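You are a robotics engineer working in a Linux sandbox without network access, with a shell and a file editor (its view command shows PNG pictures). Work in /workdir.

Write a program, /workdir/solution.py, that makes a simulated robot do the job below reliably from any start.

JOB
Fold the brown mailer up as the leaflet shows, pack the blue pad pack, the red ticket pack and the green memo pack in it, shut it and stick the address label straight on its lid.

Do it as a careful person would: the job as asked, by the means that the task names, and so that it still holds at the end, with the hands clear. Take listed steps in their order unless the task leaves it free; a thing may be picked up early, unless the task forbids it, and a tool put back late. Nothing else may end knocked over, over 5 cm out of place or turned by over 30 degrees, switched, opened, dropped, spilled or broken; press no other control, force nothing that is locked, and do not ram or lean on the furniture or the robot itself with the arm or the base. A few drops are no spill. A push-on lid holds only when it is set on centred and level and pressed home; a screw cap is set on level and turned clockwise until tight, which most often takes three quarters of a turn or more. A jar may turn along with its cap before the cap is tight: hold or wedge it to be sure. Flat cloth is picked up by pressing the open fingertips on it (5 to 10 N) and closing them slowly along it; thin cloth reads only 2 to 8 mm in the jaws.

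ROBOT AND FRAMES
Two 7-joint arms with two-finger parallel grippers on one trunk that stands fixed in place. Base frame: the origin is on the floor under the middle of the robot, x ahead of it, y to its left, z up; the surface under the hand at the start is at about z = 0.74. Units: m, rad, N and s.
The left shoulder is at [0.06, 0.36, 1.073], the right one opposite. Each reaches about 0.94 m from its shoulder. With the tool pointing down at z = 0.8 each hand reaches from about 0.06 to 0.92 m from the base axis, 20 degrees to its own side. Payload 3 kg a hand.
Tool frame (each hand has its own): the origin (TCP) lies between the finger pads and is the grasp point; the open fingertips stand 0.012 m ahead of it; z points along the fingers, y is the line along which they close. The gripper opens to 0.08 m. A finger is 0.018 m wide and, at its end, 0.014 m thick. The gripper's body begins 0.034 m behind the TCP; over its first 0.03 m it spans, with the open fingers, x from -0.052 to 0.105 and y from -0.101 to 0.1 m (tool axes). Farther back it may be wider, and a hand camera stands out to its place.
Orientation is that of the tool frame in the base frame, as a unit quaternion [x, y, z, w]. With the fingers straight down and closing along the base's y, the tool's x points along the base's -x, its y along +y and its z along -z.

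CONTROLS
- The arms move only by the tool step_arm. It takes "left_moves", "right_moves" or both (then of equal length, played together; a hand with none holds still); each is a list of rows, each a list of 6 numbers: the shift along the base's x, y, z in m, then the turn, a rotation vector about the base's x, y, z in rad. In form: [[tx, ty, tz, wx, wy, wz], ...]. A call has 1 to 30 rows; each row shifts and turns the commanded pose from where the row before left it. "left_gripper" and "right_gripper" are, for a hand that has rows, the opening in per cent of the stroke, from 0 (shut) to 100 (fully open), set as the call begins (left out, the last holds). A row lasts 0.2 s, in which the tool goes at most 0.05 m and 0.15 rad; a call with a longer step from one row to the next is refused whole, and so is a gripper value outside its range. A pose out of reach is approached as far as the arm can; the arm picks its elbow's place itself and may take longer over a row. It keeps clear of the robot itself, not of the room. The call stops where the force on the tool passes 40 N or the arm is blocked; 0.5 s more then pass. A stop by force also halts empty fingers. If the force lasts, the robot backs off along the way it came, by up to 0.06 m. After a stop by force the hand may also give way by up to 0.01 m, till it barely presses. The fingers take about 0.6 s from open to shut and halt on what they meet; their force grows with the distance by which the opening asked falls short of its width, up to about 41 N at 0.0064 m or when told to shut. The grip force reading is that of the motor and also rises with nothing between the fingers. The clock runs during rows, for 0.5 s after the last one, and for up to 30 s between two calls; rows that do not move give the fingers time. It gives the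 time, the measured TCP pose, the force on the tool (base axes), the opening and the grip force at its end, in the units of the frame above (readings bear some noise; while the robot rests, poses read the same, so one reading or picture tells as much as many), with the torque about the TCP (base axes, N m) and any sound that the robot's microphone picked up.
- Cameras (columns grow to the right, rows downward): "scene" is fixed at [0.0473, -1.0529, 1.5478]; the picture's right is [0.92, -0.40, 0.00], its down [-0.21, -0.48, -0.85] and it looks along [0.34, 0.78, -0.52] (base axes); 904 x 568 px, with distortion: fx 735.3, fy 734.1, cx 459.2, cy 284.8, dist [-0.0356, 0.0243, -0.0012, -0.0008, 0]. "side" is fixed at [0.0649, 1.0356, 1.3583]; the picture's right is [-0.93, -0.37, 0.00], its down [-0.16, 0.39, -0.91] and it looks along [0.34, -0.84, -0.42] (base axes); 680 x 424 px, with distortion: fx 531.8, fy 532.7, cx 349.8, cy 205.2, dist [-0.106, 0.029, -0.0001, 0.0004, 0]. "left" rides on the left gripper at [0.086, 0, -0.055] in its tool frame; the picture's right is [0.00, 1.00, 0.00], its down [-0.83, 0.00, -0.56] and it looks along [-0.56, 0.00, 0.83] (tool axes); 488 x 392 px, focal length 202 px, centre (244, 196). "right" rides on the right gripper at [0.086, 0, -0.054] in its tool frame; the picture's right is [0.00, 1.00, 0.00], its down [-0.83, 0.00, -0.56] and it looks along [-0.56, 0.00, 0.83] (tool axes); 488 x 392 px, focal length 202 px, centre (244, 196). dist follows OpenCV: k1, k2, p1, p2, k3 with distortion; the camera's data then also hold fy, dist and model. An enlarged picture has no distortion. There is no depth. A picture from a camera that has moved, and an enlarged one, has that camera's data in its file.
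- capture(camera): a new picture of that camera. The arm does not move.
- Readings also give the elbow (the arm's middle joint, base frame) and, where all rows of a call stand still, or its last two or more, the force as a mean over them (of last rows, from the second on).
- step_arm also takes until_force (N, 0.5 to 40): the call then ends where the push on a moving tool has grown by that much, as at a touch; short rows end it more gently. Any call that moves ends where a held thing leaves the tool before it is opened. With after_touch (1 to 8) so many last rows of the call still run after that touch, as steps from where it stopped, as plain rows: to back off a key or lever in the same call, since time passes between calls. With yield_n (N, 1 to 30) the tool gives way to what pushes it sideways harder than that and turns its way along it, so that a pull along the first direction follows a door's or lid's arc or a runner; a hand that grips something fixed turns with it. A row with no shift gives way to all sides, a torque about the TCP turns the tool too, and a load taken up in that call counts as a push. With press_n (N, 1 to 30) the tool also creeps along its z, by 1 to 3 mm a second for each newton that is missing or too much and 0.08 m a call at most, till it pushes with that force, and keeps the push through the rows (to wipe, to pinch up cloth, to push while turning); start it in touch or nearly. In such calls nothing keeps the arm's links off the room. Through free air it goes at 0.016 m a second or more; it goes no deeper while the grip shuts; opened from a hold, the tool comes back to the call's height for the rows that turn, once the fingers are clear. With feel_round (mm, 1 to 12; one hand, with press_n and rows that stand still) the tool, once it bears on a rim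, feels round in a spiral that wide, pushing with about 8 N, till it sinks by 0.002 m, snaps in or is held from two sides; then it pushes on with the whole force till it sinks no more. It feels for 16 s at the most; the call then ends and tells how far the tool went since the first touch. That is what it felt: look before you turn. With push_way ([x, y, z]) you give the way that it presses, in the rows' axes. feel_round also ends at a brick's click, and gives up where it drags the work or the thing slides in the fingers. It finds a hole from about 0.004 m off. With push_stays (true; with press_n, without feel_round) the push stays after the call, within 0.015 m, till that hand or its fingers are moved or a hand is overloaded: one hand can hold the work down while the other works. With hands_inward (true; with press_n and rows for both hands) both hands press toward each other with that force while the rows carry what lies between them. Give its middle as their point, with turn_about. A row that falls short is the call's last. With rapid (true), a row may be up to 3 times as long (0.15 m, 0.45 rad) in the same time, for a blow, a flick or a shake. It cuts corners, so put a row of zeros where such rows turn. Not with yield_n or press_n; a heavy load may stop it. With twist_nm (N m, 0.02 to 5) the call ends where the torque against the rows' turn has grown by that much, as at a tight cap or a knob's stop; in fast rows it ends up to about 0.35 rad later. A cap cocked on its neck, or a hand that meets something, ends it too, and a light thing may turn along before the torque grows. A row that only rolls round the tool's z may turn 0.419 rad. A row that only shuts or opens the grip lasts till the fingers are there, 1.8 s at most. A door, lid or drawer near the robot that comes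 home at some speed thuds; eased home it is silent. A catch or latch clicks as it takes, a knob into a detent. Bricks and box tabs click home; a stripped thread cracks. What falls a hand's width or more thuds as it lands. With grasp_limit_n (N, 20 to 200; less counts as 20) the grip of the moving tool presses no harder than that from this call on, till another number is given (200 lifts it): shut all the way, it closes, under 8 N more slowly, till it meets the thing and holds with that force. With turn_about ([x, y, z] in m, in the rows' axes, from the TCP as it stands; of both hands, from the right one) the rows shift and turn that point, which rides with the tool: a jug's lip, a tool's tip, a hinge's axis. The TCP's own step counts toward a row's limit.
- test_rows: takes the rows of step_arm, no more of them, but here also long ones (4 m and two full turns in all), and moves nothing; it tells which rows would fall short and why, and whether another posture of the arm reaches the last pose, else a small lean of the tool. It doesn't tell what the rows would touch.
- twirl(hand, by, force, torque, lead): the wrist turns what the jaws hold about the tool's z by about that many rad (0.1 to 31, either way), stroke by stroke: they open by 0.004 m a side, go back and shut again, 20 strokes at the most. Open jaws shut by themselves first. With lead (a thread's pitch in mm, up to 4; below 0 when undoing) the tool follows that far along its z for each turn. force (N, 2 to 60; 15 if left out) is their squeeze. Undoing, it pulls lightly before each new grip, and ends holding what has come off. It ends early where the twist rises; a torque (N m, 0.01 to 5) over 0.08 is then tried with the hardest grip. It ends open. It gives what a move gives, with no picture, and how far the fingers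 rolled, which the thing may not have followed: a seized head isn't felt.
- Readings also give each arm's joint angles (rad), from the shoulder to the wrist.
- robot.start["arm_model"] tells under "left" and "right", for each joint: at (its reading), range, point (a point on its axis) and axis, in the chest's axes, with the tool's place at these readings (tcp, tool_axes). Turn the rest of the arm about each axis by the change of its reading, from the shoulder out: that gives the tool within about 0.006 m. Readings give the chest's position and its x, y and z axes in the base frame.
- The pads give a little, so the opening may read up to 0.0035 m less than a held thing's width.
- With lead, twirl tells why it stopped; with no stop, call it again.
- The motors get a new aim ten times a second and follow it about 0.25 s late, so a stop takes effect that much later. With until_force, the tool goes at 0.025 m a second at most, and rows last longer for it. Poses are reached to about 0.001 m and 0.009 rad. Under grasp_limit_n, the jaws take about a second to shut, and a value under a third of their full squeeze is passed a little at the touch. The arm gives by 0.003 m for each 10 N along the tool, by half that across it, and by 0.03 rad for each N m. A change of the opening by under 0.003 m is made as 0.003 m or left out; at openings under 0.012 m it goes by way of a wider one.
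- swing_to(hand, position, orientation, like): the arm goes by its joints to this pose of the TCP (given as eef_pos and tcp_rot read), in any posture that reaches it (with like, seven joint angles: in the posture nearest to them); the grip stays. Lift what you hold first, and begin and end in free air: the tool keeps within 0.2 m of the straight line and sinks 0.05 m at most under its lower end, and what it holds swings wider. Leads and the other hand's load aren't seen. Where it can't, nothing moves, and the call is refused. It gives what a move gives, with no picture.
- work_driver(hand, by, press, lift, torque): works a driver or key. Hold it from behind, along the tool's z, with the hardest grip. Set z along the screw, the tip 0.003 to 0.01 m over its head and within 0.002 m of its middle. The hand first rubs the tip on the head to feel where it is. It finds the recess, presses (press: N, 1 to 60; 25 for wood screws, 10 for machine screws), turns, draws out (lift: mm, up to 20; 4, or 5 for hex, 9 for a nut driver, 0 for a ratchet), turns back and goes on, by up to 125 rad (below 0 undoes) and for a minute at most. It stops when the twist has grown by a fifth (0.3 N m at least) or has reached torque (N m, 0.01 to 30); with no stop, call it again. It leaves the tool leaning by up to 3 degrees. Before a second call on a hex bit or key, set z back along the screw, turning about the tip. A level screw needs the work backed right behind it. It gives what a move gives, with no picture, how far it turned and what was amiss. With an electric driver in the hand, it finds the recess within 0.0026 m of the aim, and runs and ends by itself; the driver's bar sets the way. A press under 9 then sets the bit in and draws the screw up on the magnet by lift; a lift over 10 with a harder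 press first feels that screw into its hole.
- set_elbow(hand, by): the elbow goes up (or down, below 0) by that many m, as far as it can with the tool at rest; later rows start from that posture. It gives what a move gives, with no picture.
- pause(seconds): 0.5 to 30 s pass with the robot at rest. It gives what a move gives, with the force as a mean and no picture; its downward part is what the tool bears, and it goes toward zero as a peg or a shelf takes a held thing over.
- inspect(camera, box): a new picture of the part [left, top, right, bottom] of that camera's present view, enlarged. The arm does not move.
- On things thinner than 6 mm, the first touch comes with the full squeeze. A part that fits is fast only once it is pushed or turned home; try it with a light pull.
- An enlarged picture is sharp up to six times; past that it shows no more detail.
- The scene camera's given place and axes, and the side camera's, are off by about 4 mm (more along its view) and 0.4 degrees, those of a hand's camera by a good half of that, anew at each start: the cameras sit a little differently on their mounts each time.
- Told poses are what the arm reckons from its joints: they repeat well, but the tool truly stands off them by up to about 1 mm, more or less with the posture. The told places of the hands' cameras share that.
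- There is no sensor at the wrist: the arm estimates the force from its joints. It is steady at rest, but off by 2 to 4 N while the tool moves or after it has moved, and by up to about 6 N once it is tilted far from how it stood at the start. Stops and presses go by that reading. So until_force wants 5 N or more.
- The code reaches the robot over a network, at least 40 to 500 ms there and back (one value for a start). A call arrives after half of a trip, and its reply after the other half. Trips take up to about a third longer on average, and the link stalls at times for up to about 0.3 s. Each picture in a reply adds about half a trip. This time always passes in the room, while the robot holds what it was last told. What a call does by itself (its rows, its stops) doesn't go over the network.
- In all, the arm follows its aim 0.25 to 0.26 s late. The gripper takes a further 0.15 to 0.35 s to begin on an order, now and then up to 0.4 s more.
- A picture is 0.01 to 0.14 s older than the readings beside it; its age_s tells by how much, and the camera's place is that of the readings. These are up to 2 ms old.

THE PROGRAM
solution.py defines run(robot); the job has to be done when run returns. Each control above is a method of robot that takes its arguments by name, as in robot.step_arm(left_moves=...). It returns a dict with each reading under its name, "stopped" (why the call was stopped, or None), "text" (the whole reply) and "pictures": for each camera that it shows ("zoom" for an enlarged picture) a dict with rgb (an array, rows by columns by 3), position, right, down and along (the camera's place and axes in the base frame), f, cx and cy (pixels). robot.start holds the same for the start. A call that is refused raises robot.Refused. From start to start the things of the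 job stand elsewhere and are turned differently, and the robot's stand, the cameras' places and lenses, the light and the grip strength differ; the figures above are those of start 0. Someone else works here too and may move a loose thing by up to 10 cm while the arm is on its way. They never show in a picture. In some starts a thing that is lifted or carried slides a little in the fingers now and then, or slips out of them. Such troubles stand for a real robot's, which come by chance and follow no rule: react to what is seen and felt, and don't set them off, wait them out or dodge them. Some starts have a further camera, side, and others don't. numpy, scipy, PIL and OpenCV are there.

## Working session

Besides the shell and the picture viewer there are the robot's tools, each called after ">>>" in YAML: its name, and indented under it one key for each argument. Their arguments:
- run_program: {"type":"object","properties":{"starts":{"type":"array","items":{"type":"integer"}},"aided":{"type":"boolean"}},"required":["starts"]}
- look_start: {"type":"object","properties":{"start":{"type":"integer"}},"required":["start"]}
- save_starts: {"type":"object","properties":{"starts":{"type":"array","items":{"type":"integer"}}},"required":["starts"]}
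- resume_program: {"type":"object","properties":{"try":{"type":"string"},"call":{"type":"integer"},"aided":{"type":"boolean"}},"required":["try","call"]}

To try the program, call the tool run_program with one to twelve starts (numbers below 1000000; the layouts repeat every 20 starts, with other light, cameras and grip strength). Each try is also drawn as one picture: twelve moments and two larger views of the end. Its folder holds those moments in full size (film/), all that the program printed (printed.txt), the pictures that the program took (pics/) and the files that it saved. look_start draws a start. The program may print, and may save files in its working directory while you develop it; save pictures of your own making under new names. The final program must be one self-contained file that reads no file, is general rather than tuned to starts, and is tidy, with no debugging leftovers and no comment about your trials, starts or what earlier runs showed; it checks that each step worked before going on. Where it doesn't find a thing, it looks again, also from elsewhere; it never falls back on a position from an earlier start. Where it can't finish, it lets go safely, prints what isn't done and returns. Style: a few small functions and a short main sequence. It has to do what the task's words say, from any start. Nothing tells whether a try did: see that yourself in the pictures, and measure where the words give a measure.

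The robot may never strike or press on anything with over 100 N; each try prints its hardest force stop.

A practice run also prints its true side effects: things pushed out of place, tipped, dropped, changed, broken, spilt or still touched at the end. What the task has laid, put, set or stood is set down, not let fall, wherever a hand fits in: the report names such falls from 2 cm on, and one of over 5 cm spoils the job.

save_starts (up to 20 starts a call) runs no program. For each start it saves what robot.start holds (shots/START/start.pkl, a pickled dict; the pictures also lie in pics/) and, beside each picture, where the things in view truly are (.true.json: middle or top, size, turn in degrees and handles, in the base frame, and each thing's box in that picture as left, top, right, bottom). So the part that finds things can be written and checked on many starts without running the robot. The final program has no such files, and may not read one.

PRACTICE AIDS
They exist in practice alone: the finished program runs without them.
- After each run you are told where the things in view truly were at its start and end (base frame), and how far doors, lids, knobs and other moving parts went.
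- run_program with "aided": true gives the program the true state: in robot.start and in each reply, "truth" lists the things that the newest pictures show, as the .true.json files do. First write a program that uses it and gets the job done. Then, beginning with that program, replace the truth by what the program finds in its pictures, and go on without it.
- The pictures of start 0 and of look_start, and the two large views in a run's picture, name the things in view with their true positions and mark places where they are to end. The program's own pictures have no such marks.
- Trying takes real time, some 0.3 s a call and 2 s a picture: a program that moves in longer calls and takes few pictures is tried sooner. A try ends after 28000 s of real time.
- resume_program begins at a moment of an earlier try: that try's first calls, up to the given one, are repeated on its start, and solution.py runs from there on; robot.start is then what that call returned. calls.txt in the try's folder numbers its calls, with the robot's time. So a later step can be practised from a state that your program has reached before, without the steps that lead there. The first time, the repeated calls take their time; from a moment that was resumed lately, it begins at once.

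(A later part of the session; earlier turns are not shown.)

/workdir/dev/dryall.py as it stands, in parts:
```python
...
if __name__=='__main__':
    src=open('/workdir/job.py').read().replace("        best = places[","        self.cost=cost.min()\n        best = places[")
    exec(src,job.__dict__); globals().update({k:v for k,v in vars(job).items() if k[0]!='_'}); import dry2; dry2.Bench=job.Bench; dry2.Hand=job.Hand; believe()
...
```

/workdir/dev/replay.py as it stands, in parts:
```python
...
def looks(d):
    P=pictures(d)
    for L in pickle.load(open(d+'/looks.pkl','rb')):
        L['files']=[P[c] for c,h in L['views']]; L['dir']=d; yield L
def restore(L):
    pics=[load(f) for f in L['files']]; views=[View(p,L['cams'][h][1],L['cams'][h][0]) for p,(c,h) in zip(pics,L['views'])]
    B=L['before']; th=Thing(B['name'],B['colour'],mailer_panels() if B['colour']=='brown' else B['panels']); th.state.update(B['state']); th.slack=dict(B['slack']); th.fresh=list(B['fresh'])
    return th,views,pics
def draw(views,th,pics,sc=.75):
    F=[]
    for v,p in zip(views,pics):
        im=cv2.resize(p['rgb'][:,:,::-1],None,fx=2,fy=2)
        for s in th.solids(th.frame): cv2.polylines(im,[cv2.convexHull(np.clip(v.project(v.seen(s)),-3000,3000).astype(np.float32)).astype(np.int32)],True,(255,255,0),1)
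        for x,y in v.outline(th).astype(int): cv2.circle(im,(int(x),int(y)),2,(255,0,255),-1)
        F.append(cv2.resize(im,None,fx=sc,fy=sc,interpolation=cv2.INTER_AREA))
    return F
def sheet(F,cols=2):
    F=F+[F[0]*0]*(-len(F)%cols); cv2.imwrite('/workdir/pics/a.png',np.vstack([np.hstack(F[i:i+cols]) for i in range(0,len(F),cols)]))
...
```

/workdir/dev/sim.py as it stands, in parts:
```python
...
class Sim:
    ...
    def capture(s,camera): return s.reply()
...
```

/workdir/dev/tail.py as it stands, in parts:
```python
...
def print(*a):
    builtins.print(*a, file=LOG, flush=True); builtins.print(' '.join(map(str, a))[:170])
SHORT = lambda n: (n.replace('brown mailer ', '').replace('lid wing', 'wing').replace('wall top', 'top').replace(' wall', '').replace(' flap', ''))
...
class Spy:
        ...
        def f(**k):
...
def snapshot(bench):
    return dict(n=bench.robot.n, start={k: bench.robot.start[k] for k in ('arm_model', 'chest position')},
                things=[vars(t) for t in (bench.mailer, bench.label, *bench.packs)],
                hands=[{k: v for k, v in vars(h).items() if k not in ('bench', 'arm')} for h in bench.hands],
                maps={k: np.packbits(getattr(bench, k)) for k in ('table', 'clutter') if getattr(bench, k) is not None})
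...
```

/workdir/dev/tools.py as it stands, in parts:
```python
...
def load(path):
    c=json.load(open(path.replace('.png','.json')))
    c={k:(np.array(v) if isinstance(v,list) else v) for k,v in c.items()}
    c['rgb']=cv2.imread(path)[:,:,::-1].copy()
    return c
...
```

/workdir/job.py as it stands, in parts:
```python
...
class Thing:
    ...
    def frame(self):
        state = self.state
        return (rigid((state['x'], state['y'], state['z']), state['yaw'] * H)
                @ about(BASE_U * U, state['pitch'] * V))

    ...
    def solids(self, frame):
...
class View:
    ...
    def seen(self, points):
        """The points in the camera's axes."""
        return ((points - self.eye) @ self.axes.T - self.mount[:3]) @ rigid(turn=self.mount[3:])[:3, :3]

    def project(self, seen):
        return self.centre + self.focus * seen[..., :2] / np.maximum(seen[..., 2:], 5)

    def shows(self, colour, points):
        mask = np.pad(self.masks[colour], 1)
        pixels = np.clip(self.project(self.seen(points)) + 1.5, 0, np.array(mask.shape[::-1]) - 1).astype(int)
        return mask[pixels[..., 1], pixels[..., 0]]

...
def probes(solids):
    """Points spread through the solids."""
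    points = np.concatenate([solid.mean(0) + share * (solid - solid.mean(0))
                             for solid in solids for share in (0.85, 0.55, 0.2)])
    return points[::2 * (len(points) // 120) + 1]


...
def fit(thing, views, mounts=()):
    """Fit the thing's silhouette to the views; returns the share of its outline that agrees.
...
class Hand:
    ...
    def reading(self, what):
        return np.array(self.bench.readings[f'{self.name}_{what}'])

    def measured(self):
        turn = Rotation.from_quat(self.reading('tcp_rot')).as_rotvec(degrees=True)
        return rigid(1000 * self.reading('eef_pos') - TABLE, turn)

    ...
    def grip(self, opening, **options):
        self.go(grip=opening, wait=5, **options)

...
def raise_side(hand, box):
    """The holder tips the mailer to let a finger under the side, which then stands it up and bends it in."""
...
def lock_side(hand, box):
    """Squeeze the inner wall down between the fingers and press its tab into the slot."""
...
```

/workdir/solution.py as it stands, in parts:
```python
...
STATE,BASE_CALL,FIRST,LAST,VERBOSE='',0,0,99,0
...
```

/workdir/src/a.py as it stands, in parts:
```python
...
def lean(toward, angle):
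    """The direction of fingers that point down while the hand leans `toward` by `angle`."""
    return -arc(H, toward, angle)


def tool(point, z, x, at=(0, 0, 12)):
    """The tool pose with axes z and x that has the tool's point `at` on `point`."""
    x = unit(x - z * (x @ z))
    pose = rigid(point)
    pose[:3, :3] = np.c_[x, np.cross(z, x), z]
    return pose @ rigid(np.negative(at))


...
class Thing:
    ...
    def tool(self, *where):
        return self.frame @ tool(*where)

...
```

```bash
cd /workdir && sed -n '163,200p' runs/073_start4/calls.txt | tr '\n' ';'; echo; sed -n '272,304p' runs/073_start0/calls.txt | tr '\n' ';'; echo; cat runs/073_start4/printed.txt | tail -20 | cut -c1-300; python - <<'E'
import json
t=json.load(open('/workdir/shots/4/pics/000_scene.true.json'))['things']
for x in t:
    if 'left inner' in x['name'] or x['name']=='brown mailer' or 'left wall top' in x['name']: print(x)
E
```

```text
163 394.1 s capture;164 399.3 s step_arm;165 403.3 s step_arm;166 406.0 s step_arm;167 409.6 s step_arm;168 411.8 s swing_to;169 415.6 s step_arm;170 417.1 s step_arm;171 419.2 s step_arm;172 420.6 s step_arm;173 425.1 s step_arm;174 429.6 s step_arm;175 430.6 s step_arm;176 433.1 s step_arm;177 437.9 s step_arm;178 439.1 s step_arm;179 441.2 s step_arm;180 442.4 s step_arm;181 445.2 s step_arm;182 446.8 s step_arm;183 449.1 s step_arm;184 451.0 s step_arm;185 452.7 s step_arm;186 454.5 s step_arm;187 456.1 s step_arm;188 457.6 s step_arm;189 459.0 s step_arm;190 463.9 s step_arm;191 465.1 s step_arm;192 467.4 s step_arm;193 469.1 s step_arm;194 470.9 s step_arm;195 473.2 s step_arm;196 477.0 s step_arm;197 479.3 s step_arm;198 481.5 s step_arm;199 484.6 s step_arm;200 484.8 s capture;
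272 647.0 s capture;273 649.0 s swing_to;274 652.3 s step_arm;275 653.7 s step_arm;276 655.7 s step_arm;277 657.0 s step_arm;278 661.4 s step_arm;279 665.9 s step_arm;280 667.1 s step_arm;281 669.7 s step_arm;282 674.5 s step_arm;283 675.8 s step_arm;284 678.3 s step_arm;285 679.5 s step_arm;286 681.6 s step_arm;287 682.8 s step_arm;288 684.9 s step_arm;289 687.3 s step_arm;290 688.7 s step_arm;291 691.5 s step_arm;292 692.8 s step_arm;293 694.1 s step_arm;294 695.5 s step_arm;295 697.2 s step_arm;296 699.1 s step_arm;297 701.0 s step_arm;298 705.9 s step_arm;299 707.1 s step_arm;300 709.7 s step_arm;301 711.4 s step_arm;302 713.2 s step_arm;303 715.4 s step_arm;304 719.7 s step_arm;
 #10 14s locate_all green NOT FOUND [442.5 349.8  54.9] q0.83 s0.29 err[-0.5 -0.2 -0.1]
 #18 42s locate_all green NOT FOUND [442.1 349.5  54.2] q0.39 s0.29 err[-0.9 -0.5 -0.8]
   #40 drag stopped in row 3 (left hand): the force on the tool passed its limit at 40 N (the readings []
raise the front wall: left hand: stopped in row 3 (left hand): the force on the tool passed its limit at 40 N (the readings are from after the stop); the commanded pose i
   #186 lock_side stopped in row 5 (left hand): the held thing left the tool; the commanded pose is now the  []
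close the left side: the left side wall did not lock
 #201 485s locate_all blue NOT FOUND [633.  335.2  31.3] q0.96 s0.25 err[-1.  -0.8  0.3]
 #201 485s locate_all green NOT FOUND [442.5 349.4  54.5] q0.53 s-0.21 err[-0.5 -0.6 -0.5]
 #207 503s locate_all blue NOT FOUND [633.  335.2  31.3] q0.95 s0.25 err[-1.  -0.8  0.3]
close the left side: cannot find the blue pad pack
 #209 503s locate_all green NOT FOUND [442.5 349.4  54.5] q0.48 s-0.29 err[-0.5 -0.6 -0.5]
 #215 522s locate_all green NOT FOUND [442.5 349.4  54.5] q0.73 s0.04 err[-0.5 -0.6 -0.5]
close the left side: cannot find the green memo pack
NOT DONE
{'name': 'brown mailer', 'centre': [0.526, 0.002, 0.741], 'size': [0.166, 0.103, 0.003], 'yaw': -77.0, 'tilt': 0, 'foot_top_z': [0.74, 0.743], 'box': [345, 242, 442, 317]}
{'name': 'brown mailer left inner wall', 'centre': [0.481, 0.193, 0.741], 'handles': [[0.475, 0.22, 0.741]], 'moves': 'turns', 'axis': [0.97, 0.23, 0.0], 'pivot': [0.489, 0.159, 0.741], 'now': -0.0, 'shut_open': [90.0, 0.0], 'box': [442, 301, 501, 355]}
{'name': 'brown mailer left wall top', 'centre': [0.49, 0.156, 0.741], 'moves': 'turns', 'axis': [0.97, 0.23, 0.0], 'pivot': [0.49, 0.153, 0.741], 'now': -0.0, 'shut_open': [90.0, 0.0], 'box': [440, 300, 472, 336]}
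```

```bash
cd /workdir && cat > dev/build.py <<'E'
"""python dev/build.py [run first] [last=N] [at=CALL] [x=extra.py] [v=1]: solution.py with dev hooks"""
import sys,glob,base64,pickle
A=[a for a in sys.argv[1:] if '=' not in a]; K=dict(a.split('=',1) for a in sys.argv[1:] if '=' in a)
job=''.join(open(f'/workdir/src/{c}.py').read() for c in 'abcd'); open('/workdir/job.py','w').write(job)
state,n,first,last='',0,int(K.get('first',0)),int(K.get('last',99))
if A:
    first=int(A[1]); f=glob.glob(f'/workdir/runs/{A[0]}*/state{first}.pkl')[0]; S=pickle.load(open(f,'rb'))
    if 'at' in K:
        S['n']=int(K['at'])
        for L in pickle.load(open(f.replace(f'state{first}','looks'),'rb')):
            for t in S['things']:
                if L['n']<=S['n'] and L['before']['name']==t['name']: t['state'],t['slack']=L['after'],L['before']['slack']
    n=S['n']; state=base64.b64encode(pickle.dumps(S)).decode(); print('resume at call',n)
    first=int(K.get('first',first))
open('/workdir/solution.py','w').write(job+f'\nSTATE,BASE_CALL,FIRST,LAST,VERBOSE={state!r},{n},{first},{last},{K.get("v",0)}\n'+open('/workdir/dev/tail.py').read()+(open(K['x']).read() if 'x' in K else ''))
E
cat >> dev/tail.py <<'E'
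def probe(bench, hand, tag='', keys=('outer', 'top', 'inner'), camera='scene'):
    spy = bench.robot; F, w, clicks = hand.reading('force'), 1000 * hand.reading('gripper_width'), bench.clicks
    g = hand.reading('grasp_force'); spy.capture(camera=camera); T = spy.truth
    now = {SHORT(n): t['now'] for n, t in T.items() if 'now' in t and t['when'] == spy.n}; m = T['brown mailer']
    e = np.linalg.inv(bench.mailer.frame) @ [1000 * m['centre'][0], 1000 * m['centre'][1], 1000 * m['centre'][2] - 740, 1]
    R = bench.mailer.frame[:3, :3]
    print(f'#{spy.n} {tag}', *[f"{now.get(k if k in now else f'{hand.name} {k}', np.nan):.0f}" for k in keys], f"b{now.get('back', np.nan):.0f} f{now.get('front', np.nan):.0f} t{m['tilt']}",
          np.rint(e[:3]).astype(int), f'w{w:.0f} g{g:.0f}', np.rint(F @ R).astype(int), 'CLICK' * (clicks > getattr(bench, 'clicks0', 0))); bench.clicks0 = clicks
def probing(bench, hand, **k):
    go = hand.go
    def probed(*a, **o):
        r = go(*a, **o)
        if not bench.rehearsing: probe(bench, hand, str(sys._getframe(1).f_lineno), **k)
        return r
    hand.go = probed
E
cat > dev/e.py <<'E'
def SETUP(bench):
    box, hand = bench.mailer, bench.left
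    box.state['front'] = 90
    probing(bench, hand)
    raise_side(hand, box); lock_side(hand, box)
E
python dev/build.py 073_start4 4 at=168 last=0 x=dev/e.py
```

```text
resume at call 168
```

>>> resume_program:
  try: "073_start4"
  call: 168
  aided: true

```text
start 4: the program ran to its end; ended at 473 s after 46 calls; force stops 1, the hardest at 40 N; side effects: mailer front is still touched; picture: runs/074_start4/film.png
truly, at the start (base frame, m): brown mailer middle [0.526, 0.002, 0.741], turned -77.0 degrees; blue pad pack middle [0.634, 0.336, 0.748], turned -149.0 degrees; brown mailer inside top [0.529, 0.003, 0.743], turned -77.0 degrees; red ticket pack middle [0.63, 0.238, 0.748], turned 179.0 degrees; green memo pack middle [0.443, 0.35, 0.748], turned -125.0 degrees; address label middle [0.632, -0.226, 0.816], turned -82.0 degrees; brown mailer right wall top middle [0.562, -0.151, 0.741], turned to -0.0 degrees (shut 90.0, open 0.0); brown mailer right outer wall middle [0.553, -0.114, 0.741], turned to -0.0 degrees (shut 90.0, open 0.0); brown mailer right front ear middle [0.466, -0.117, 0.741], turned to -0.0 degrees (shut 90.0, open 0.0); brown mailer right inner wall middle [0.57, -0.188, 0.741], turned to -0.0 degrees (shut 90.0, open 0.0); label feeder middle [0.685, -0.219, 0.777], turned -82.0 degrees; brown mailer right back ear middle [0.632, -0.078, 0.741], turned to 0.0 degrees (shut 90.0, open 0.0); brown mailer front wall middle [0.441, -0.017, 0.741], turned to 0.0 degrees (shut 90.0, open 0.0); brown mailer left inner wall middle [0.481, 0.193, 0.741], turned to -0.0 degrees (shut 90.0, open 0.0); brown mailer back wall middle [0.61, 0.022, 0.741], turned to -0.0 degrees (shut 90.0, open 0.0); brown mailer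 left wall top middle [0.49, 0.156, 0.741], turned to -0.0 degrees (shut 90.0, open 0.0)
truly, at the end (base frame, m): brown mailer middle [0.486, -0.047, 0.742], turned -90.0 degrees; blue pad pack middle [0.634, 0.336, 0.748], turned -149.0 degrees; brown mailer inside top [0.49, -0.047, 0.743], turned -90.0 degrees; red ticket pack middle [0.63, 0.238, 0.748], turned 179.0 degrees; green memo pack middle [0.443, 0.35, 0.748], turned -125.0 degrees; address label middle [0.632, -0.226, 0.816], turned -82.0 degrees; brown mailer right front ear middle [0.434, -0.149, 0.776], turned to -0.7 degrees (shut 90.0, open 0.0); brown mailer front wall middle [0.434, -0.046, 0.777], turned to 89.9 degrees (shut 90.0, open 0.0); brown mailer left inner wall middle [0.486, 0.046, 0.812], turned to 64.2 degrees (shut 90.0, open 0.0); brown mailer left lid wing middle [0.551, 0.051, 0.861], turned to -1.3 degrees (shut 90.0, open 0.0); brown mailer left wall top middle [0.486, 0.08, 0.801], turned to 50.0 degrees (shut 90.0, open 0.0); brown mailer right outer wall middle [0.486, -0.166, 0.742], turned to 0.4 degrees (shut 90.0, open 0.0); brown mailer lid middle [0.551, -0.047, 0.862], turned to -1.3 degrees (shut 90.0, open 0.0); brown mailer left back ear middle [0.518, 0.035, 0.778], turned to 86.1 degrees (shut 90.0, open 0.0); brown mailer left front ear middle [0.457, 0.034, 0.776], turned to 89.3 degrees (shut 90.0, open 0.0); brown mailer left outer wall middle [0.486, 0.059, 0.77], turned to 51.6 degrees (shut 90.0, open 0.0)
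truly, parts that move: brown mailer right wall top turns from 90 (shut) to 0 (open) degrees: -0 at the start, -0.4 to 1 on the way, 0.2 at the end; brown mailer right outer wall turns from 90 (shut) to 0 (open) degrees: -0 at the start, -0 to 2.8 on the way, 0.4 at the end; brown mailer right front ear turns from 90 (shut) to 0 (open) degrees: -0 at the start, -9.4 to -0 on the way, -0.7 at the end; brown mailer right inner wall turns from 90 (shut) to 0 (open) degrees: -0 at the start, -0 to 0.6 on the way, 0.3 at the end; brown mailer right back ear turns from 90 (shut) to 0 (open) degrees: 0 at the start, -24.1 to 0.3 on the way, -8.5 at the end; brown mailer front wall turns from 90 (shut) to 0 (open) degrees: 0 at the start, 0 to 139.6 on the way, 89.9 at the end; brown mailer left inner wall turns from 90 (shut) to 0 (open) degrees: -0 at the start, -0 to 119.4 on the way, 64.2 at the end; brown mailer back wall turns from 90 (shut) to 0 (open) degrees: -0 at the start, -0 to 146.6 on the way, 84.3 at the end
#170 648 nan 0 0 b85 f90 t0 [ 2 -1  2] w0 g32 [-1 -1  1] 
#173 1104 3 4 4 b84 f85 t5 [ 2 -5  9] w0 g32 [2 5 0] 
#176 1106 60 8 8 b84 f90 t0 [ 2 -1  2] w0 g32 [-2  0 -2] 
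#178 1108 77 5 5 bnan f90 t0 [ 2 -1  2] w0 g32 [ 1 -1  0] 
#180 1110 64 4 4 bnan f90 t0 [ 2 -1  2] w0 g32 [-1 -1  0] 
#182 618 78 4 4 bnan f90 t0 [ 2 -1  2] w63 g0 [ 0 -1 -1] 
#184 1112 90 89 12 b83 f90 t0 [ 2 -1  2] w64 g0 [-1 -3  3] 
#186 1118 90 90 20 b83 f90 t0 [ 2 -1  2] w64 g0 [ 0 -1  2] 
#188 618 90 91 26 b84 f90 t0 [ 2 -1  2] w46 g2 [ 1 -1  1] 
#190 1118 90 92 38 b84 f90 t0 [1 0 2] w46 g0 [ 0 -2  2] 
#192 618 90 93 41 b84 f90 t0 [ 2 -1  2] w38 g1 [0 0 0] 
#194 1118 90 94 48 b84 f90 t0 [2 0 2] w38 g1 [-1 -3  1] 
#196 618 90 95 53 b85 f90 t0 [ 2 -1  2] w32 g1 [1 1 1] 
#198 1129 90 95 63 b85 f90 t0 [ 2 -1  2] w32 g3 [-1  3  5] 
#200 1131 90 94 68 b85 f90 t0 [ 2 -1  2] w29 g4 [-1 -3  1] 
#202 1131 89 81 88 b85 f90 t0 [2 0 2] w23 g5 [ 0 -3  3] 
#204 1131 90 66 114 b84 f90 t0 [ 3 -2  2] w12 g40 [0 1 2] 
#206 1132 90 60 119 b84 f90 t0 [2 0 2] w9 g41 [-2 -1  5] 
#208 1133 90 62 118 b84 f90 t0 [ 2 -1  2] w9 g42 [-9  5 31] 
#210 621 90 62 118 b84 f90 t0 [2 0 2] w9 g41 [ 0 -2 -1] 
#212 618 89 65 95 b84 f90 t0 [2 0 2] w40 g0 [ 0 -3  0] 
#214 1136 52 50 64 bnan f90 t0 [ 2 -1  2] w40 g0 [ 0 -3  0] 
Traceback (most recent call last):
  File "solution.py", line 1722, in run
    SETUP(bench); i = FIRST - 1
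    ~~~~~^^^^^^^
  File "solution.py", line 1750, in SETUP
    raise_side(hand, box); lock_side(hand, box)
                           ~~~~~~~~~^^^^^^^^^^^
  File "solution.py", line 1137, in lock_side
    hand.bench.check(hand.bench.clicks > clicks, f'the {hand.name} side wall did not lock')
    ~~~~~~~~~~~~~~~~^^^^^^^^^^^^^^^^^^^^^^^^^^^^^^^^^^^^^^^^^^^^^^^^^^^^^^^^^^^^^^^^^^^^^^^
  File "solution.py", line 731, in check
    raise Trouble(complaint)
<run_path>.Trouble: the left side wall did not lock
```

```bash
cd /workdir && cat > dev/e.py <<'E'
def SETUP(bench):
    box, hand = bench.mailer, bench.left
    box.state['front'] = 90
    probing(bench, hand)
    hand.grip(14)
    hand.go(wait=12, press_n=15)
    hand.grip(0, grasp_limit_n=20)
    hand.go(wait=12, press_n=25)
    hand.grip(14)
    hand.go(wait=12, press_n=25)
    hand.grip(0, grasp_limit_n=200)
    hand.grip(14)
    hand.go(wait=12, press_n=25)
E
python dev/build.py 073_start4 4 at=206 last=0 x=dev/e.py; python - <<'E'
import re
s=open('/workdir/dev/build.py').read()
s=s.replace("if L['n']<=S['n'] and","if L['n']<=int(K.get('look',S['n'])) and")
open('/workdir/dev/build.py','w').write(s)
E
python dev/build.py 073_start4 4 at=206 look=168 last=0 x=dev/e.py
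```

```text
resume at call 206
resume at call 206
```

>>> resume_program:
  try: "074_start4"
  call: 206
  aided: true

```text
start 4: the program ran to its end; ended at 492 s after 18 calls; force stops 0; side effects: mailer front is still touched; mailer lid is still touched; mailer left dust is still touched; mailer left roll is still touched; picture: runs/075_start4/film.png
truly, at the start (base frame, m): brown mailer middle [0.526, 0.002, 0.741], turned -77.0 degrees; blue pad pack middle [0.634, 0.336, 0.748], turned -149.0 degrees; brown mailer inside top [0.529, 0.003, 0.743], turned -77.0 degrees; red ticket pack middle [0.63, 0.238, 0.748], turned 179.0 degrees; green memo pack middle [0.443, 0.35, 0.748], turned -125.0 degrees; address label middle [0.632, -0.226, 0.816], turned -82.0 degrees; brown mailer right wall top middle [0.562, -0.151, 0.741], turned to -0.0 degrees (shut 90.0, open 0.0); brown mailer right outer wall middle [0.553, -0.114, 0.741], turned to -0.0 degrees (shut 90.0, open 0.0); brown mailer right front ear middle [0.466, -0.117, 0.741], turned to -0.0 degrees (shut 90.0, open 0.0); brown mailer right inner wall middle [0.57, -0.188, 0.741], turned to -0.0 degrees (shut 90.0, open 0.0); label feeder middle [0.685, -0.219, 0.777], turned -82.0 degrees; brown mailer right back ear middle [0.632, -0.078, 0.741], turned to 0.0 degrees (shut 90.0, open 0.0); brown mailer front wall middle [0.441, -0.017, 0.741], turned to 0.0 degrees (shut 90.0, open 0.0); brown mailer left inner wall middle [0.481, 0.193, 0.741], turned to -0.0 degrees (shut 90.0, open 0.0); brown mailer back wall middle [0.61, 0.022, 0.741], turned to -0.0 degrees (shut 90.0, open 0.0); brown mailer left wall top middle [0.49, 0.156, 0.741], turned to -0.0 degrees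 (shut 90.0, open 0.0)
truly, at the end (base frame, m): brown mailer middle [0.487, -0.047, 0.742], turned -91.0 degrees; blue pad pack middle [0.634, 0.336, 0.748], turned -149.0 degrees; brown mailer inside top [0.491, -0.047, 0.743], turned -91.0 degrees; red ticket pack middle [0.63, 0.238, 0.748], turned 179.0 degrees; green memo pack middle [0.443, 0.35, 0.748], turned -125.0 degrees; address label middle [0.632, -0.226, 0.816], turned -82.0 degrees; brown mailer left inner wall middle [0.488, 0.029, 0.778], turned to 88.6 degrees (shut 90.0, open 0.0); brown mailer left outer wall middle [0.488, 0.036, 0.777], turned to 90.4 degrees (shut 90.0, open 0.0); brown mailer left back ear middle [0.52, 0.032, 0.777], turned to 90.6 degrees (shut 90.0, open 0.0); brown mailer left wall top middle [0.488, 0.032, 0.812], turned to 90.8 degrees (shut 90.0, open 0.0); brown mailer left front ear middle [0.459, 0.033, 0.776], turned to 90.4 degrees (shut 90.0, open 0.0); brown mailer right front ear middle [0.434, -0.149, 0.776], turned to -0.7 degrees (shut 90.0, open 0.0); brown mailer front wall middle [0.435, -0.047, 0.777], turned to 89.3 degrees (shut 90.0, open 0.0); brown mailer back wall middle [0.542, -0.048, 0.777], turned to 85.1 degrees (shut 90.0, open 0.0); brown mailer right outer wall middle [0.486, -0.166, 0.742], turned to 0.4 degrees (shut 90.0, open 0.0); brown mailer left lid wing middle [0.553, 0.05, 0.861], turned to -1.3 degrees (shut 90.0, open 0.0)
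truly, parts that move: brown mailer right wall top turns from 90 (shut) to 0 (open) degrees: -0 at the start, -0.3 to 0.2 on the way, 0.2 at the end; brown mailer right outer wall turns from 90 (shut) to 0 (open) degrees: -0 at the start, -0 to 2.8 on the way, 0.4 at the end; brown mailer right front ear turns from 90 (shut) to 0 (open) degrees: -0 at the start, -0.7 to -0 on the way, -0.7 at the end; brown mailer right inner wall turns from 90 (shut) to 0 (open) degrees: -0 at the start, -0 to 0.3 on the way, 0.3 at the end; brown mailer right back ear turns from 90 (shut) to 0 (open) degrees: 0 at the start, -8.5 to 0 on the way, -8.5 at the end; brown mailer front wall turns from 90 (shut) to 0 (open) degrees: 0 at the start, 0 to 90.1 on the way, 89.3 at the end; brown mailer left inner wall turns from 90 (shut) to 0 (open) degrees: -0 at the start, -0 to 119.4 on the way, 88.6 at the end; brown mailer back wall turns from 90 (shut) to 0 (open) degrees: -0 at the start, -0 to 85.7 on the way, 85.1 at the end
#208 618 90 70 107 b84 f90 t0 [2 0 2] w14 g1 [ 0 -3 -1] 
#210 1751 90 71 105 b84 f90 t0 [ 2 -1  2] w14 g0 [-3 -1 15] 
#212 618 90 70 107 b84 f90 t0 [ 2 -1  2] w11 g17 [-4  0 19] 
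#214 1753 90 70 108 b84 f90 t0 [ 2 -1  2] w11 g21 [-6  2 28] 
#216 618 90 74 106 b84 f90 t0 [ 2 -1  2] w14 g0 [ 1 -1  1] 
#218 1755 90 90 90 b84 f90 t0 [ 2 -1  2] w14 g0 [-5  1 24] CLICK
#220 618 90 92 89 b84 f90 t0 [ 3 -2  2] w10 g41 [-7  5 26] 
#222 618 90 91 89 b85 f89 t0 [ 3 -1  2] w14 g0 [-1 -1  1] 
#224 1758 90 91 89 b85 f89 t0 [ 3 -1  2] w14 g0 [-10   3  25] 
Traceback (most recent call last):
  File "solution.py", line 1727, in run
    else: pickle.dump(snapshot(bench), open(f'state{i + 1}.pkl', 'wb')); print(f'END #{spy.n} {spy.t:.0f}s cpu {time.process_time() - t0:.0f}')
          ~~~~~~~~~~~^^^^^^^^^^^^^^^^^^^^^^^^^^^^^^^^^^^^^^^^^^^^^^^^^^
AttributeError: Can't get local object 'probing.<locals>.probed'
```

```bash
cd /workdir && python - <<'E'
import sys; sys.path.insert(0,'dev')
s=open('dev/tail.py').read()
s=s.replace("""    R = bench.mailer.frame[:3, :3]
""","""    R = bench.mailer.frame[:3, :3]
    if keys[0] == 'outer':
        a = np.radians(np.cumsum([now.get(f'{hand.name} {k}', np.nan) for k in keys])); tab = 83.2 + 1.5j + np.exp(1j * a) @ [71, 6.7, 72]
        p = (np.linalg.inv(bench.mailer.frame) @ hand.measured() @ [0, 0, 12, 1]); tag += f' tab{tab.real:.1f},{tab.imag:.1f} tip{p[1] * hand.sign:.1f},{p[2]:.1f} '
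""")
s=s.replace("if k not in ('bench', 'arm')","if k not in ('bench', 'arm', 'go')")
open('dev/tail.py','w').write(s)
E
cat > dev/e.py <<'E'
def SETUP(bench):
    box, hand = bench.mailer, bench.left
    box.state['front'] = 90
    probing(bench, hand)
    def astride(tilt, opening, height, depth):
        point = 7 * U + 85 * hand.out + height * H
        return box.tool(point, lean(hand.out, tilt), -U, (0, hand.sign * opening / 2, depth))
    hand.go(astride(0, 10, 32, 12), step=6, wait=2)
    for _ in range(3):
        hand.grip(13)
        hand.go(wait=12, press_n=25)
        if bench.clicks: break
        hand.grip(0)
E
python dev/build.py 073_start4 4 at=204 look=168 last=0 x=dev/e.py
```

```text
resume at call 204
```

>>> resume_program:
  try: "074_start4"
  call: 204
  aided: true

```text
start 4: the program ran to its end; ended at 477 s after 12 calls; force stops 0; side effects: mailer front is still touched; mailer lid is still touched; mailer left dust is still touched; mailer left roll is still touched; picture: runs/076_start4/film.png
truly, at the start (base frame, m): brown mailer middle [0.526, 0.002, 0.741], turned -77.0 degrees; blue pad pack middle [0.634, 0.336, 0.748], turned -149.0 degrees; brown mailer inside top [0.529, 0.003, 0.743], turned -77.0 degrees; red ticket pack middle [0.63, 0.238, 0.748], turned 179.0 degrees; green memo pack middle [0.443, 0.35, 0.748], turned -125.0 degrees; address label middle [0.632, -0.226, 0.816], turned -82.0 degrees; brown mailer right wall top middle [0.562, -0.151, 0.741], turned to -0.0 degrees (shut 90.0, open 0.0); brown mailer right outer wall middle [0.553, -0.114, 0.741], turned to -0.0 degrees (shut 90.0, open 0.0); brown mailer right front ear middle [0.466, -0.117, 0.741], turned to -0.0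 degrees (shut 90.0, open 0.0); brown mailer right inner wall middle [0.57, -0.188, 0.741], turned to -0.0 degrees (shut 90.0, open 0.0); label feeder middle [0.685, -0.219, 0.777], turned -82.0 degrees; brown mailer right back ear middle [0.632, -0.078, 0.741], turned to 0.0 degrees (shut 90.0, open 0.0); brown mailer front wall middle [0.441, -0.017, 0.741], turned to 0.0 degrees (shut 90.0, open 0.0); brown mailer left inner wall middle [0.481, 0.193, 0.741], turned to -0.0 degrees (shut 90.0, open 0.0); brown mailer back wall middle [0.61, 0.022, 0.741], turned to -0.0 degrees (shut 90.0, open 0.0); brown mailer left wall top middle [0.49, 0.156, 0.741], turned to -0.0 degrees (shut 90.0, open 0.0)
truly, at the end (base frame, m): brown mailer middle [0.486, -0.046, 0.742], turned -90.0 degrees; blue pad pack middle [0.634, 0.336, 0.748], turned -149.0 degrees; brown mailer inside top [0.49, -0.047, 0.743], turned -90.0 degrees; red ticket pack middle [0.63, 0.238, 0.748], turned 179.0 degrees; green memo pack middle [0.443, 0.35, 0.748], turned -125.0 degrees; address label middle [0.632, -0.226, 0.816], turned -82.0 degrees; brown mailer left inner wall middle [0.487, 0.029, 0.778], turned to 88.4 degrees (shut 90.0, open 0.0); brown mailer left outer wall middle [0.487, 0.037, 0.777], turned to 90.4 degrees (shut 90.0, open 0.0); brown mailer left back ear middle [0.519, 0.033, 0.778], turned to 90.3 degrees (shut 90.0, open 0.0); brown mailer left wall top middle [0.487, 0.033, 0.812], turned to 91.0 degrees (shut 90.0, open 0.0); brown mailer left front ear middle [0.458, 0.033, 0.776], turned to 90.2 degrees (shut 90.0, open 0.0); brown mailer right front ear middle [0.434, -0.149, 0.776], turned to -0.7 degrees (shut 90.0, open 0.0); brown mailer front wall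 middle [0.435, -0.046, 0.777], turned to 89.6 degrees (shut 90.0, open 0.0); brown mailer back wall middle [0.542, -0.047, 0.777], turned to 83.9 degrees (shut 90.0, open 0.0); brown mailer right outer wall middle [0.486, -0.165, 0.742], turned to 0.4 degrees (shut 90.0, open 0.0); brown mailer left lid wing middle [0.553, 0.051, 0.861], turned to -1.3 degrees (shut 90.0, open 0.0)
truly, parts that move: brown mailer right wall top turns from 90 (shut) to 0 (open) degrees: -0 at the start, -0.3 to 0.2 on the way, 0.2 at the end; brown mailer right outer wall turns from 90 (shut) to 0 (open) degrees: -0 at the start, -0 to 2.8 on the way, 0.4 at the end; brown mailer right front ear turns from 90 (shut) to 0 (open) degrees: -0 at the start, -0.7 to -0 on the way, -0.7 at the end; brown mailer right inner wall turns from 90 (shut) to 0 (open) degrees: -0 at the start, -0 to 0.3 on the way, 0.3 at the end; brown mailer right back ear turns from 90 (shut) to 0 (open) degrees: 0 at the start, -8.5 to 0 on the way, -8.5 at the end; brown mailer front wall turns from 90 (shut) to 0 (open) degrees: 0 at the start, 0 to 90.1 on the way, 89.6 at the end; brown mailer left inner wall turns from 90 (shut) to 0 (open) degrees: -0 at the start, -0 to 119.7 on the way, 88.4 at the end; brown mailer back wall turns from 90 (shut) to 0 (open) degrees: -0 at the start, -0 to 85.7 on the way, 83.9 at the end
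#206 1756 tab76.9,3.8 tip80.3,31.7  90 60 120 b84 f90 t0 [ 2 -1  2] w9 g41 [-1  1  5] 
#208 618 tab72.2,3.1 tip80.4,31.7  90 70 107 b84 f90 t0 [2 0 2] w13 g1 [-1 -3 -1] 
#210 1759 tab72.2,2.8 tip79.3,29.4  90 71 106 b84 f90 t0 [2 0 1] w13 g0 [-6  1 25] 
#212 618 tab77.1,2.5 tip80.3,29.4  90 72 108 b84 f89 t0 [ 2 -1  1] w9 g41 [-8  5 28] 
#214 618 tab75.8,2.4 tip80.4,29.4  90 74 105 b84 f90 t0 [2 0 2] w13 g0 [ 0 -2  0] 
#216 1759 tab75.8,0.3 tip78.7,27.0  90 91 88 b84 f90 t0 [2 0 2] w13 g0 [-4  1 25] CLICK
END #216 477s cpu 0
```

```bash
cd /workdir && export OMP_NUM_THREADS=1 OPENBLAS_NUM_THREADS=1
grep -h "NOT FOUND" runs/073*/log.txt | cut -c1-110 | head -30; cat > /tmp/g.py <<'E'
import sys,glob; sys.path[:0]=['/workdir','/workdir/dev']
from job import *; from replay import *
F=[]
for r,n,c in (('073_start0',45,'green'),('073_start17',67,'green'),('073_start4',10,'green'),('073_start4',201,'green'),('073_start4',201,'blue'),('073_start9',230,'green')):
    L=[L for L in looks('/workdir/runs/'+r) if L['n']==n and L['before']['colour']==c][0]; th,views,pics=restore(L); q=fit(th,views)
    pts=probes(th.solids(th.frame)); print(r,n,c,q,[(v.shows(c,pts).mean().round(2),v.shows('table',pts).mean().round(2)) for v in views])
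    for v,p,im in zip(views,pics,draw(views,th,pics,1)):
        x,y=v.project(v.seen(th.frame[:3,3])).astype(int); pad=300; raw=cv2.resize(p['rgb'][:,:,::-1],None,fx=2,fy=2); m=np.dstack([v.masks['table']*90,v.masks[c]*255,v.masks['brown']*200]).astype(np.uint8)
        x,y=np.clip(x,0,976),np.clip(y,0,784); r_=200 if np.linalg.norm(v.seen(th.frame[:3,3]))<200 else 70
        F.append(np.vstack([cv2.resize(np.pad(a,((pad,pad),(pad,pad),(0,0)))[y+pad-r_:y+pad+r_,x+pad-r_:x+pad+r_],(200,200)) for a in (im,m)]))
sheet(F,6)
E
python /tmp/g.py
```

```text
 #45 94s fetch green NOT FOUND [323.4 203.6  75.3] q0.72 s0.25 err[-2.6 -1.4  0.3]
 #48 103s fetch green NOT FOUND [323.4 203.6  75.3] q0.72 s0.25 err[-2.6 -1.4  0.3]
 #43 96s fetch green NOT FOUND [357.7 244.1  52.9] q0.87 s0.17 err[-1.3 -1.9 -0.1]
 #46 104s fetch green NOT FOUND [357.7 244.1  52.9] q0.87 s0.17 err[-1.3 -1.9 -0.1]
 #67 146s fetch green NOT FOUND [357.1 243.7  52.9] q0.86 s0.21 err[-1.9 -2.3 -0.1]
 #70 154s fetch green NOT FOUND [357.1 243.7  52.9] q0.86 s0.21 err[-1.9 -2.3 -0.1]
 #92 198s fetch green NOT FOUND [357.2 243.8  53. ] q0.85 s0.21 err[-1.8 -2.2 -0. ]
 #95 206s fetch green NOT FOUND [357.2 243.8  53. ] q0.85 s0.21 err[-1.8 -2.2 -0. ]
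 #10 14s locate_all green NOT FOUND [442.5 349.8  54.9] q0.83 s0.29 err[-0.5 -0.2 -0.1]
 #18 42s locate_all green NOT FOUND [442.1 349.5  54.2] q0.39 s0.29 err[-0.9 -0.5 -0.8]
 #201 485s locate_all blue NOT FOUND [633.  335.2  31.3] q0.96 s0.25 err[-1.  -0.8  0.3]
 #201 485s locate_all green NOT FOUND [442.5 349.4  54.5] q0.53 s-0.21 err[-0.5 -0.6 -0.5]
 #207 503s locate_all blue NOT FOUND [633.  335.2  31.3] q0.95 s0.25 err[-1.  -0.8  0.3]
 #209 503s locate_all green NOT FOUND [442.5 349.4  54.5] q0.48 s-0.29 err[-0.5 -0.6 -0.5]
 #215 522s locate_all green NOT FOUND [442.5 349.4  54.5] q0.73 s0.04 err[-0.5 -0.6 -0.5]
 #230 547s locate_all green NOT FOUND [506.9 419.8   5. ] q0.63 s0.17 err[-3.1 34.8  4. ]
 #240 574s hold_front brown NOT FOUND [521.1 -19.8   0.4] q0.23 s0.20 err[-1.9  1.2  0.4] back=77/89 tuck=0/6 
073_start0 45 green 0.7199453551912568 [(np.float64(0.42), np.float64(0.12)), (np.float64(0.38), np.float64(0.0))]
073_start17 67 green 0.8571428571428571 [(np.float64(0.25), np.float64(0.25)), (np.float64(0.5), np.float64(0.0))]
073_start4 10 green 0.8283464566929134 [(np.float64(0.21), np.float64(0.21)), (np.float64(0.5), np.float64(0.0))]
073_start4 201 green 0.746031746031746 [(np.float64(0.08), np.float64(0.38)), (np.float64(0.17), np.float64(0.0))]
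073_start4 201 blue 0.9606481481481481 [(np.float64(0.04), np.float64(0.0)), (np.float64(0.25), np.float64(0.0))]
073_start9 230 green 0.6896551724137931 [(np.float64(0.29), np.float64(0.08)), (np.float64(0.0), np.float64(0.0))]
```

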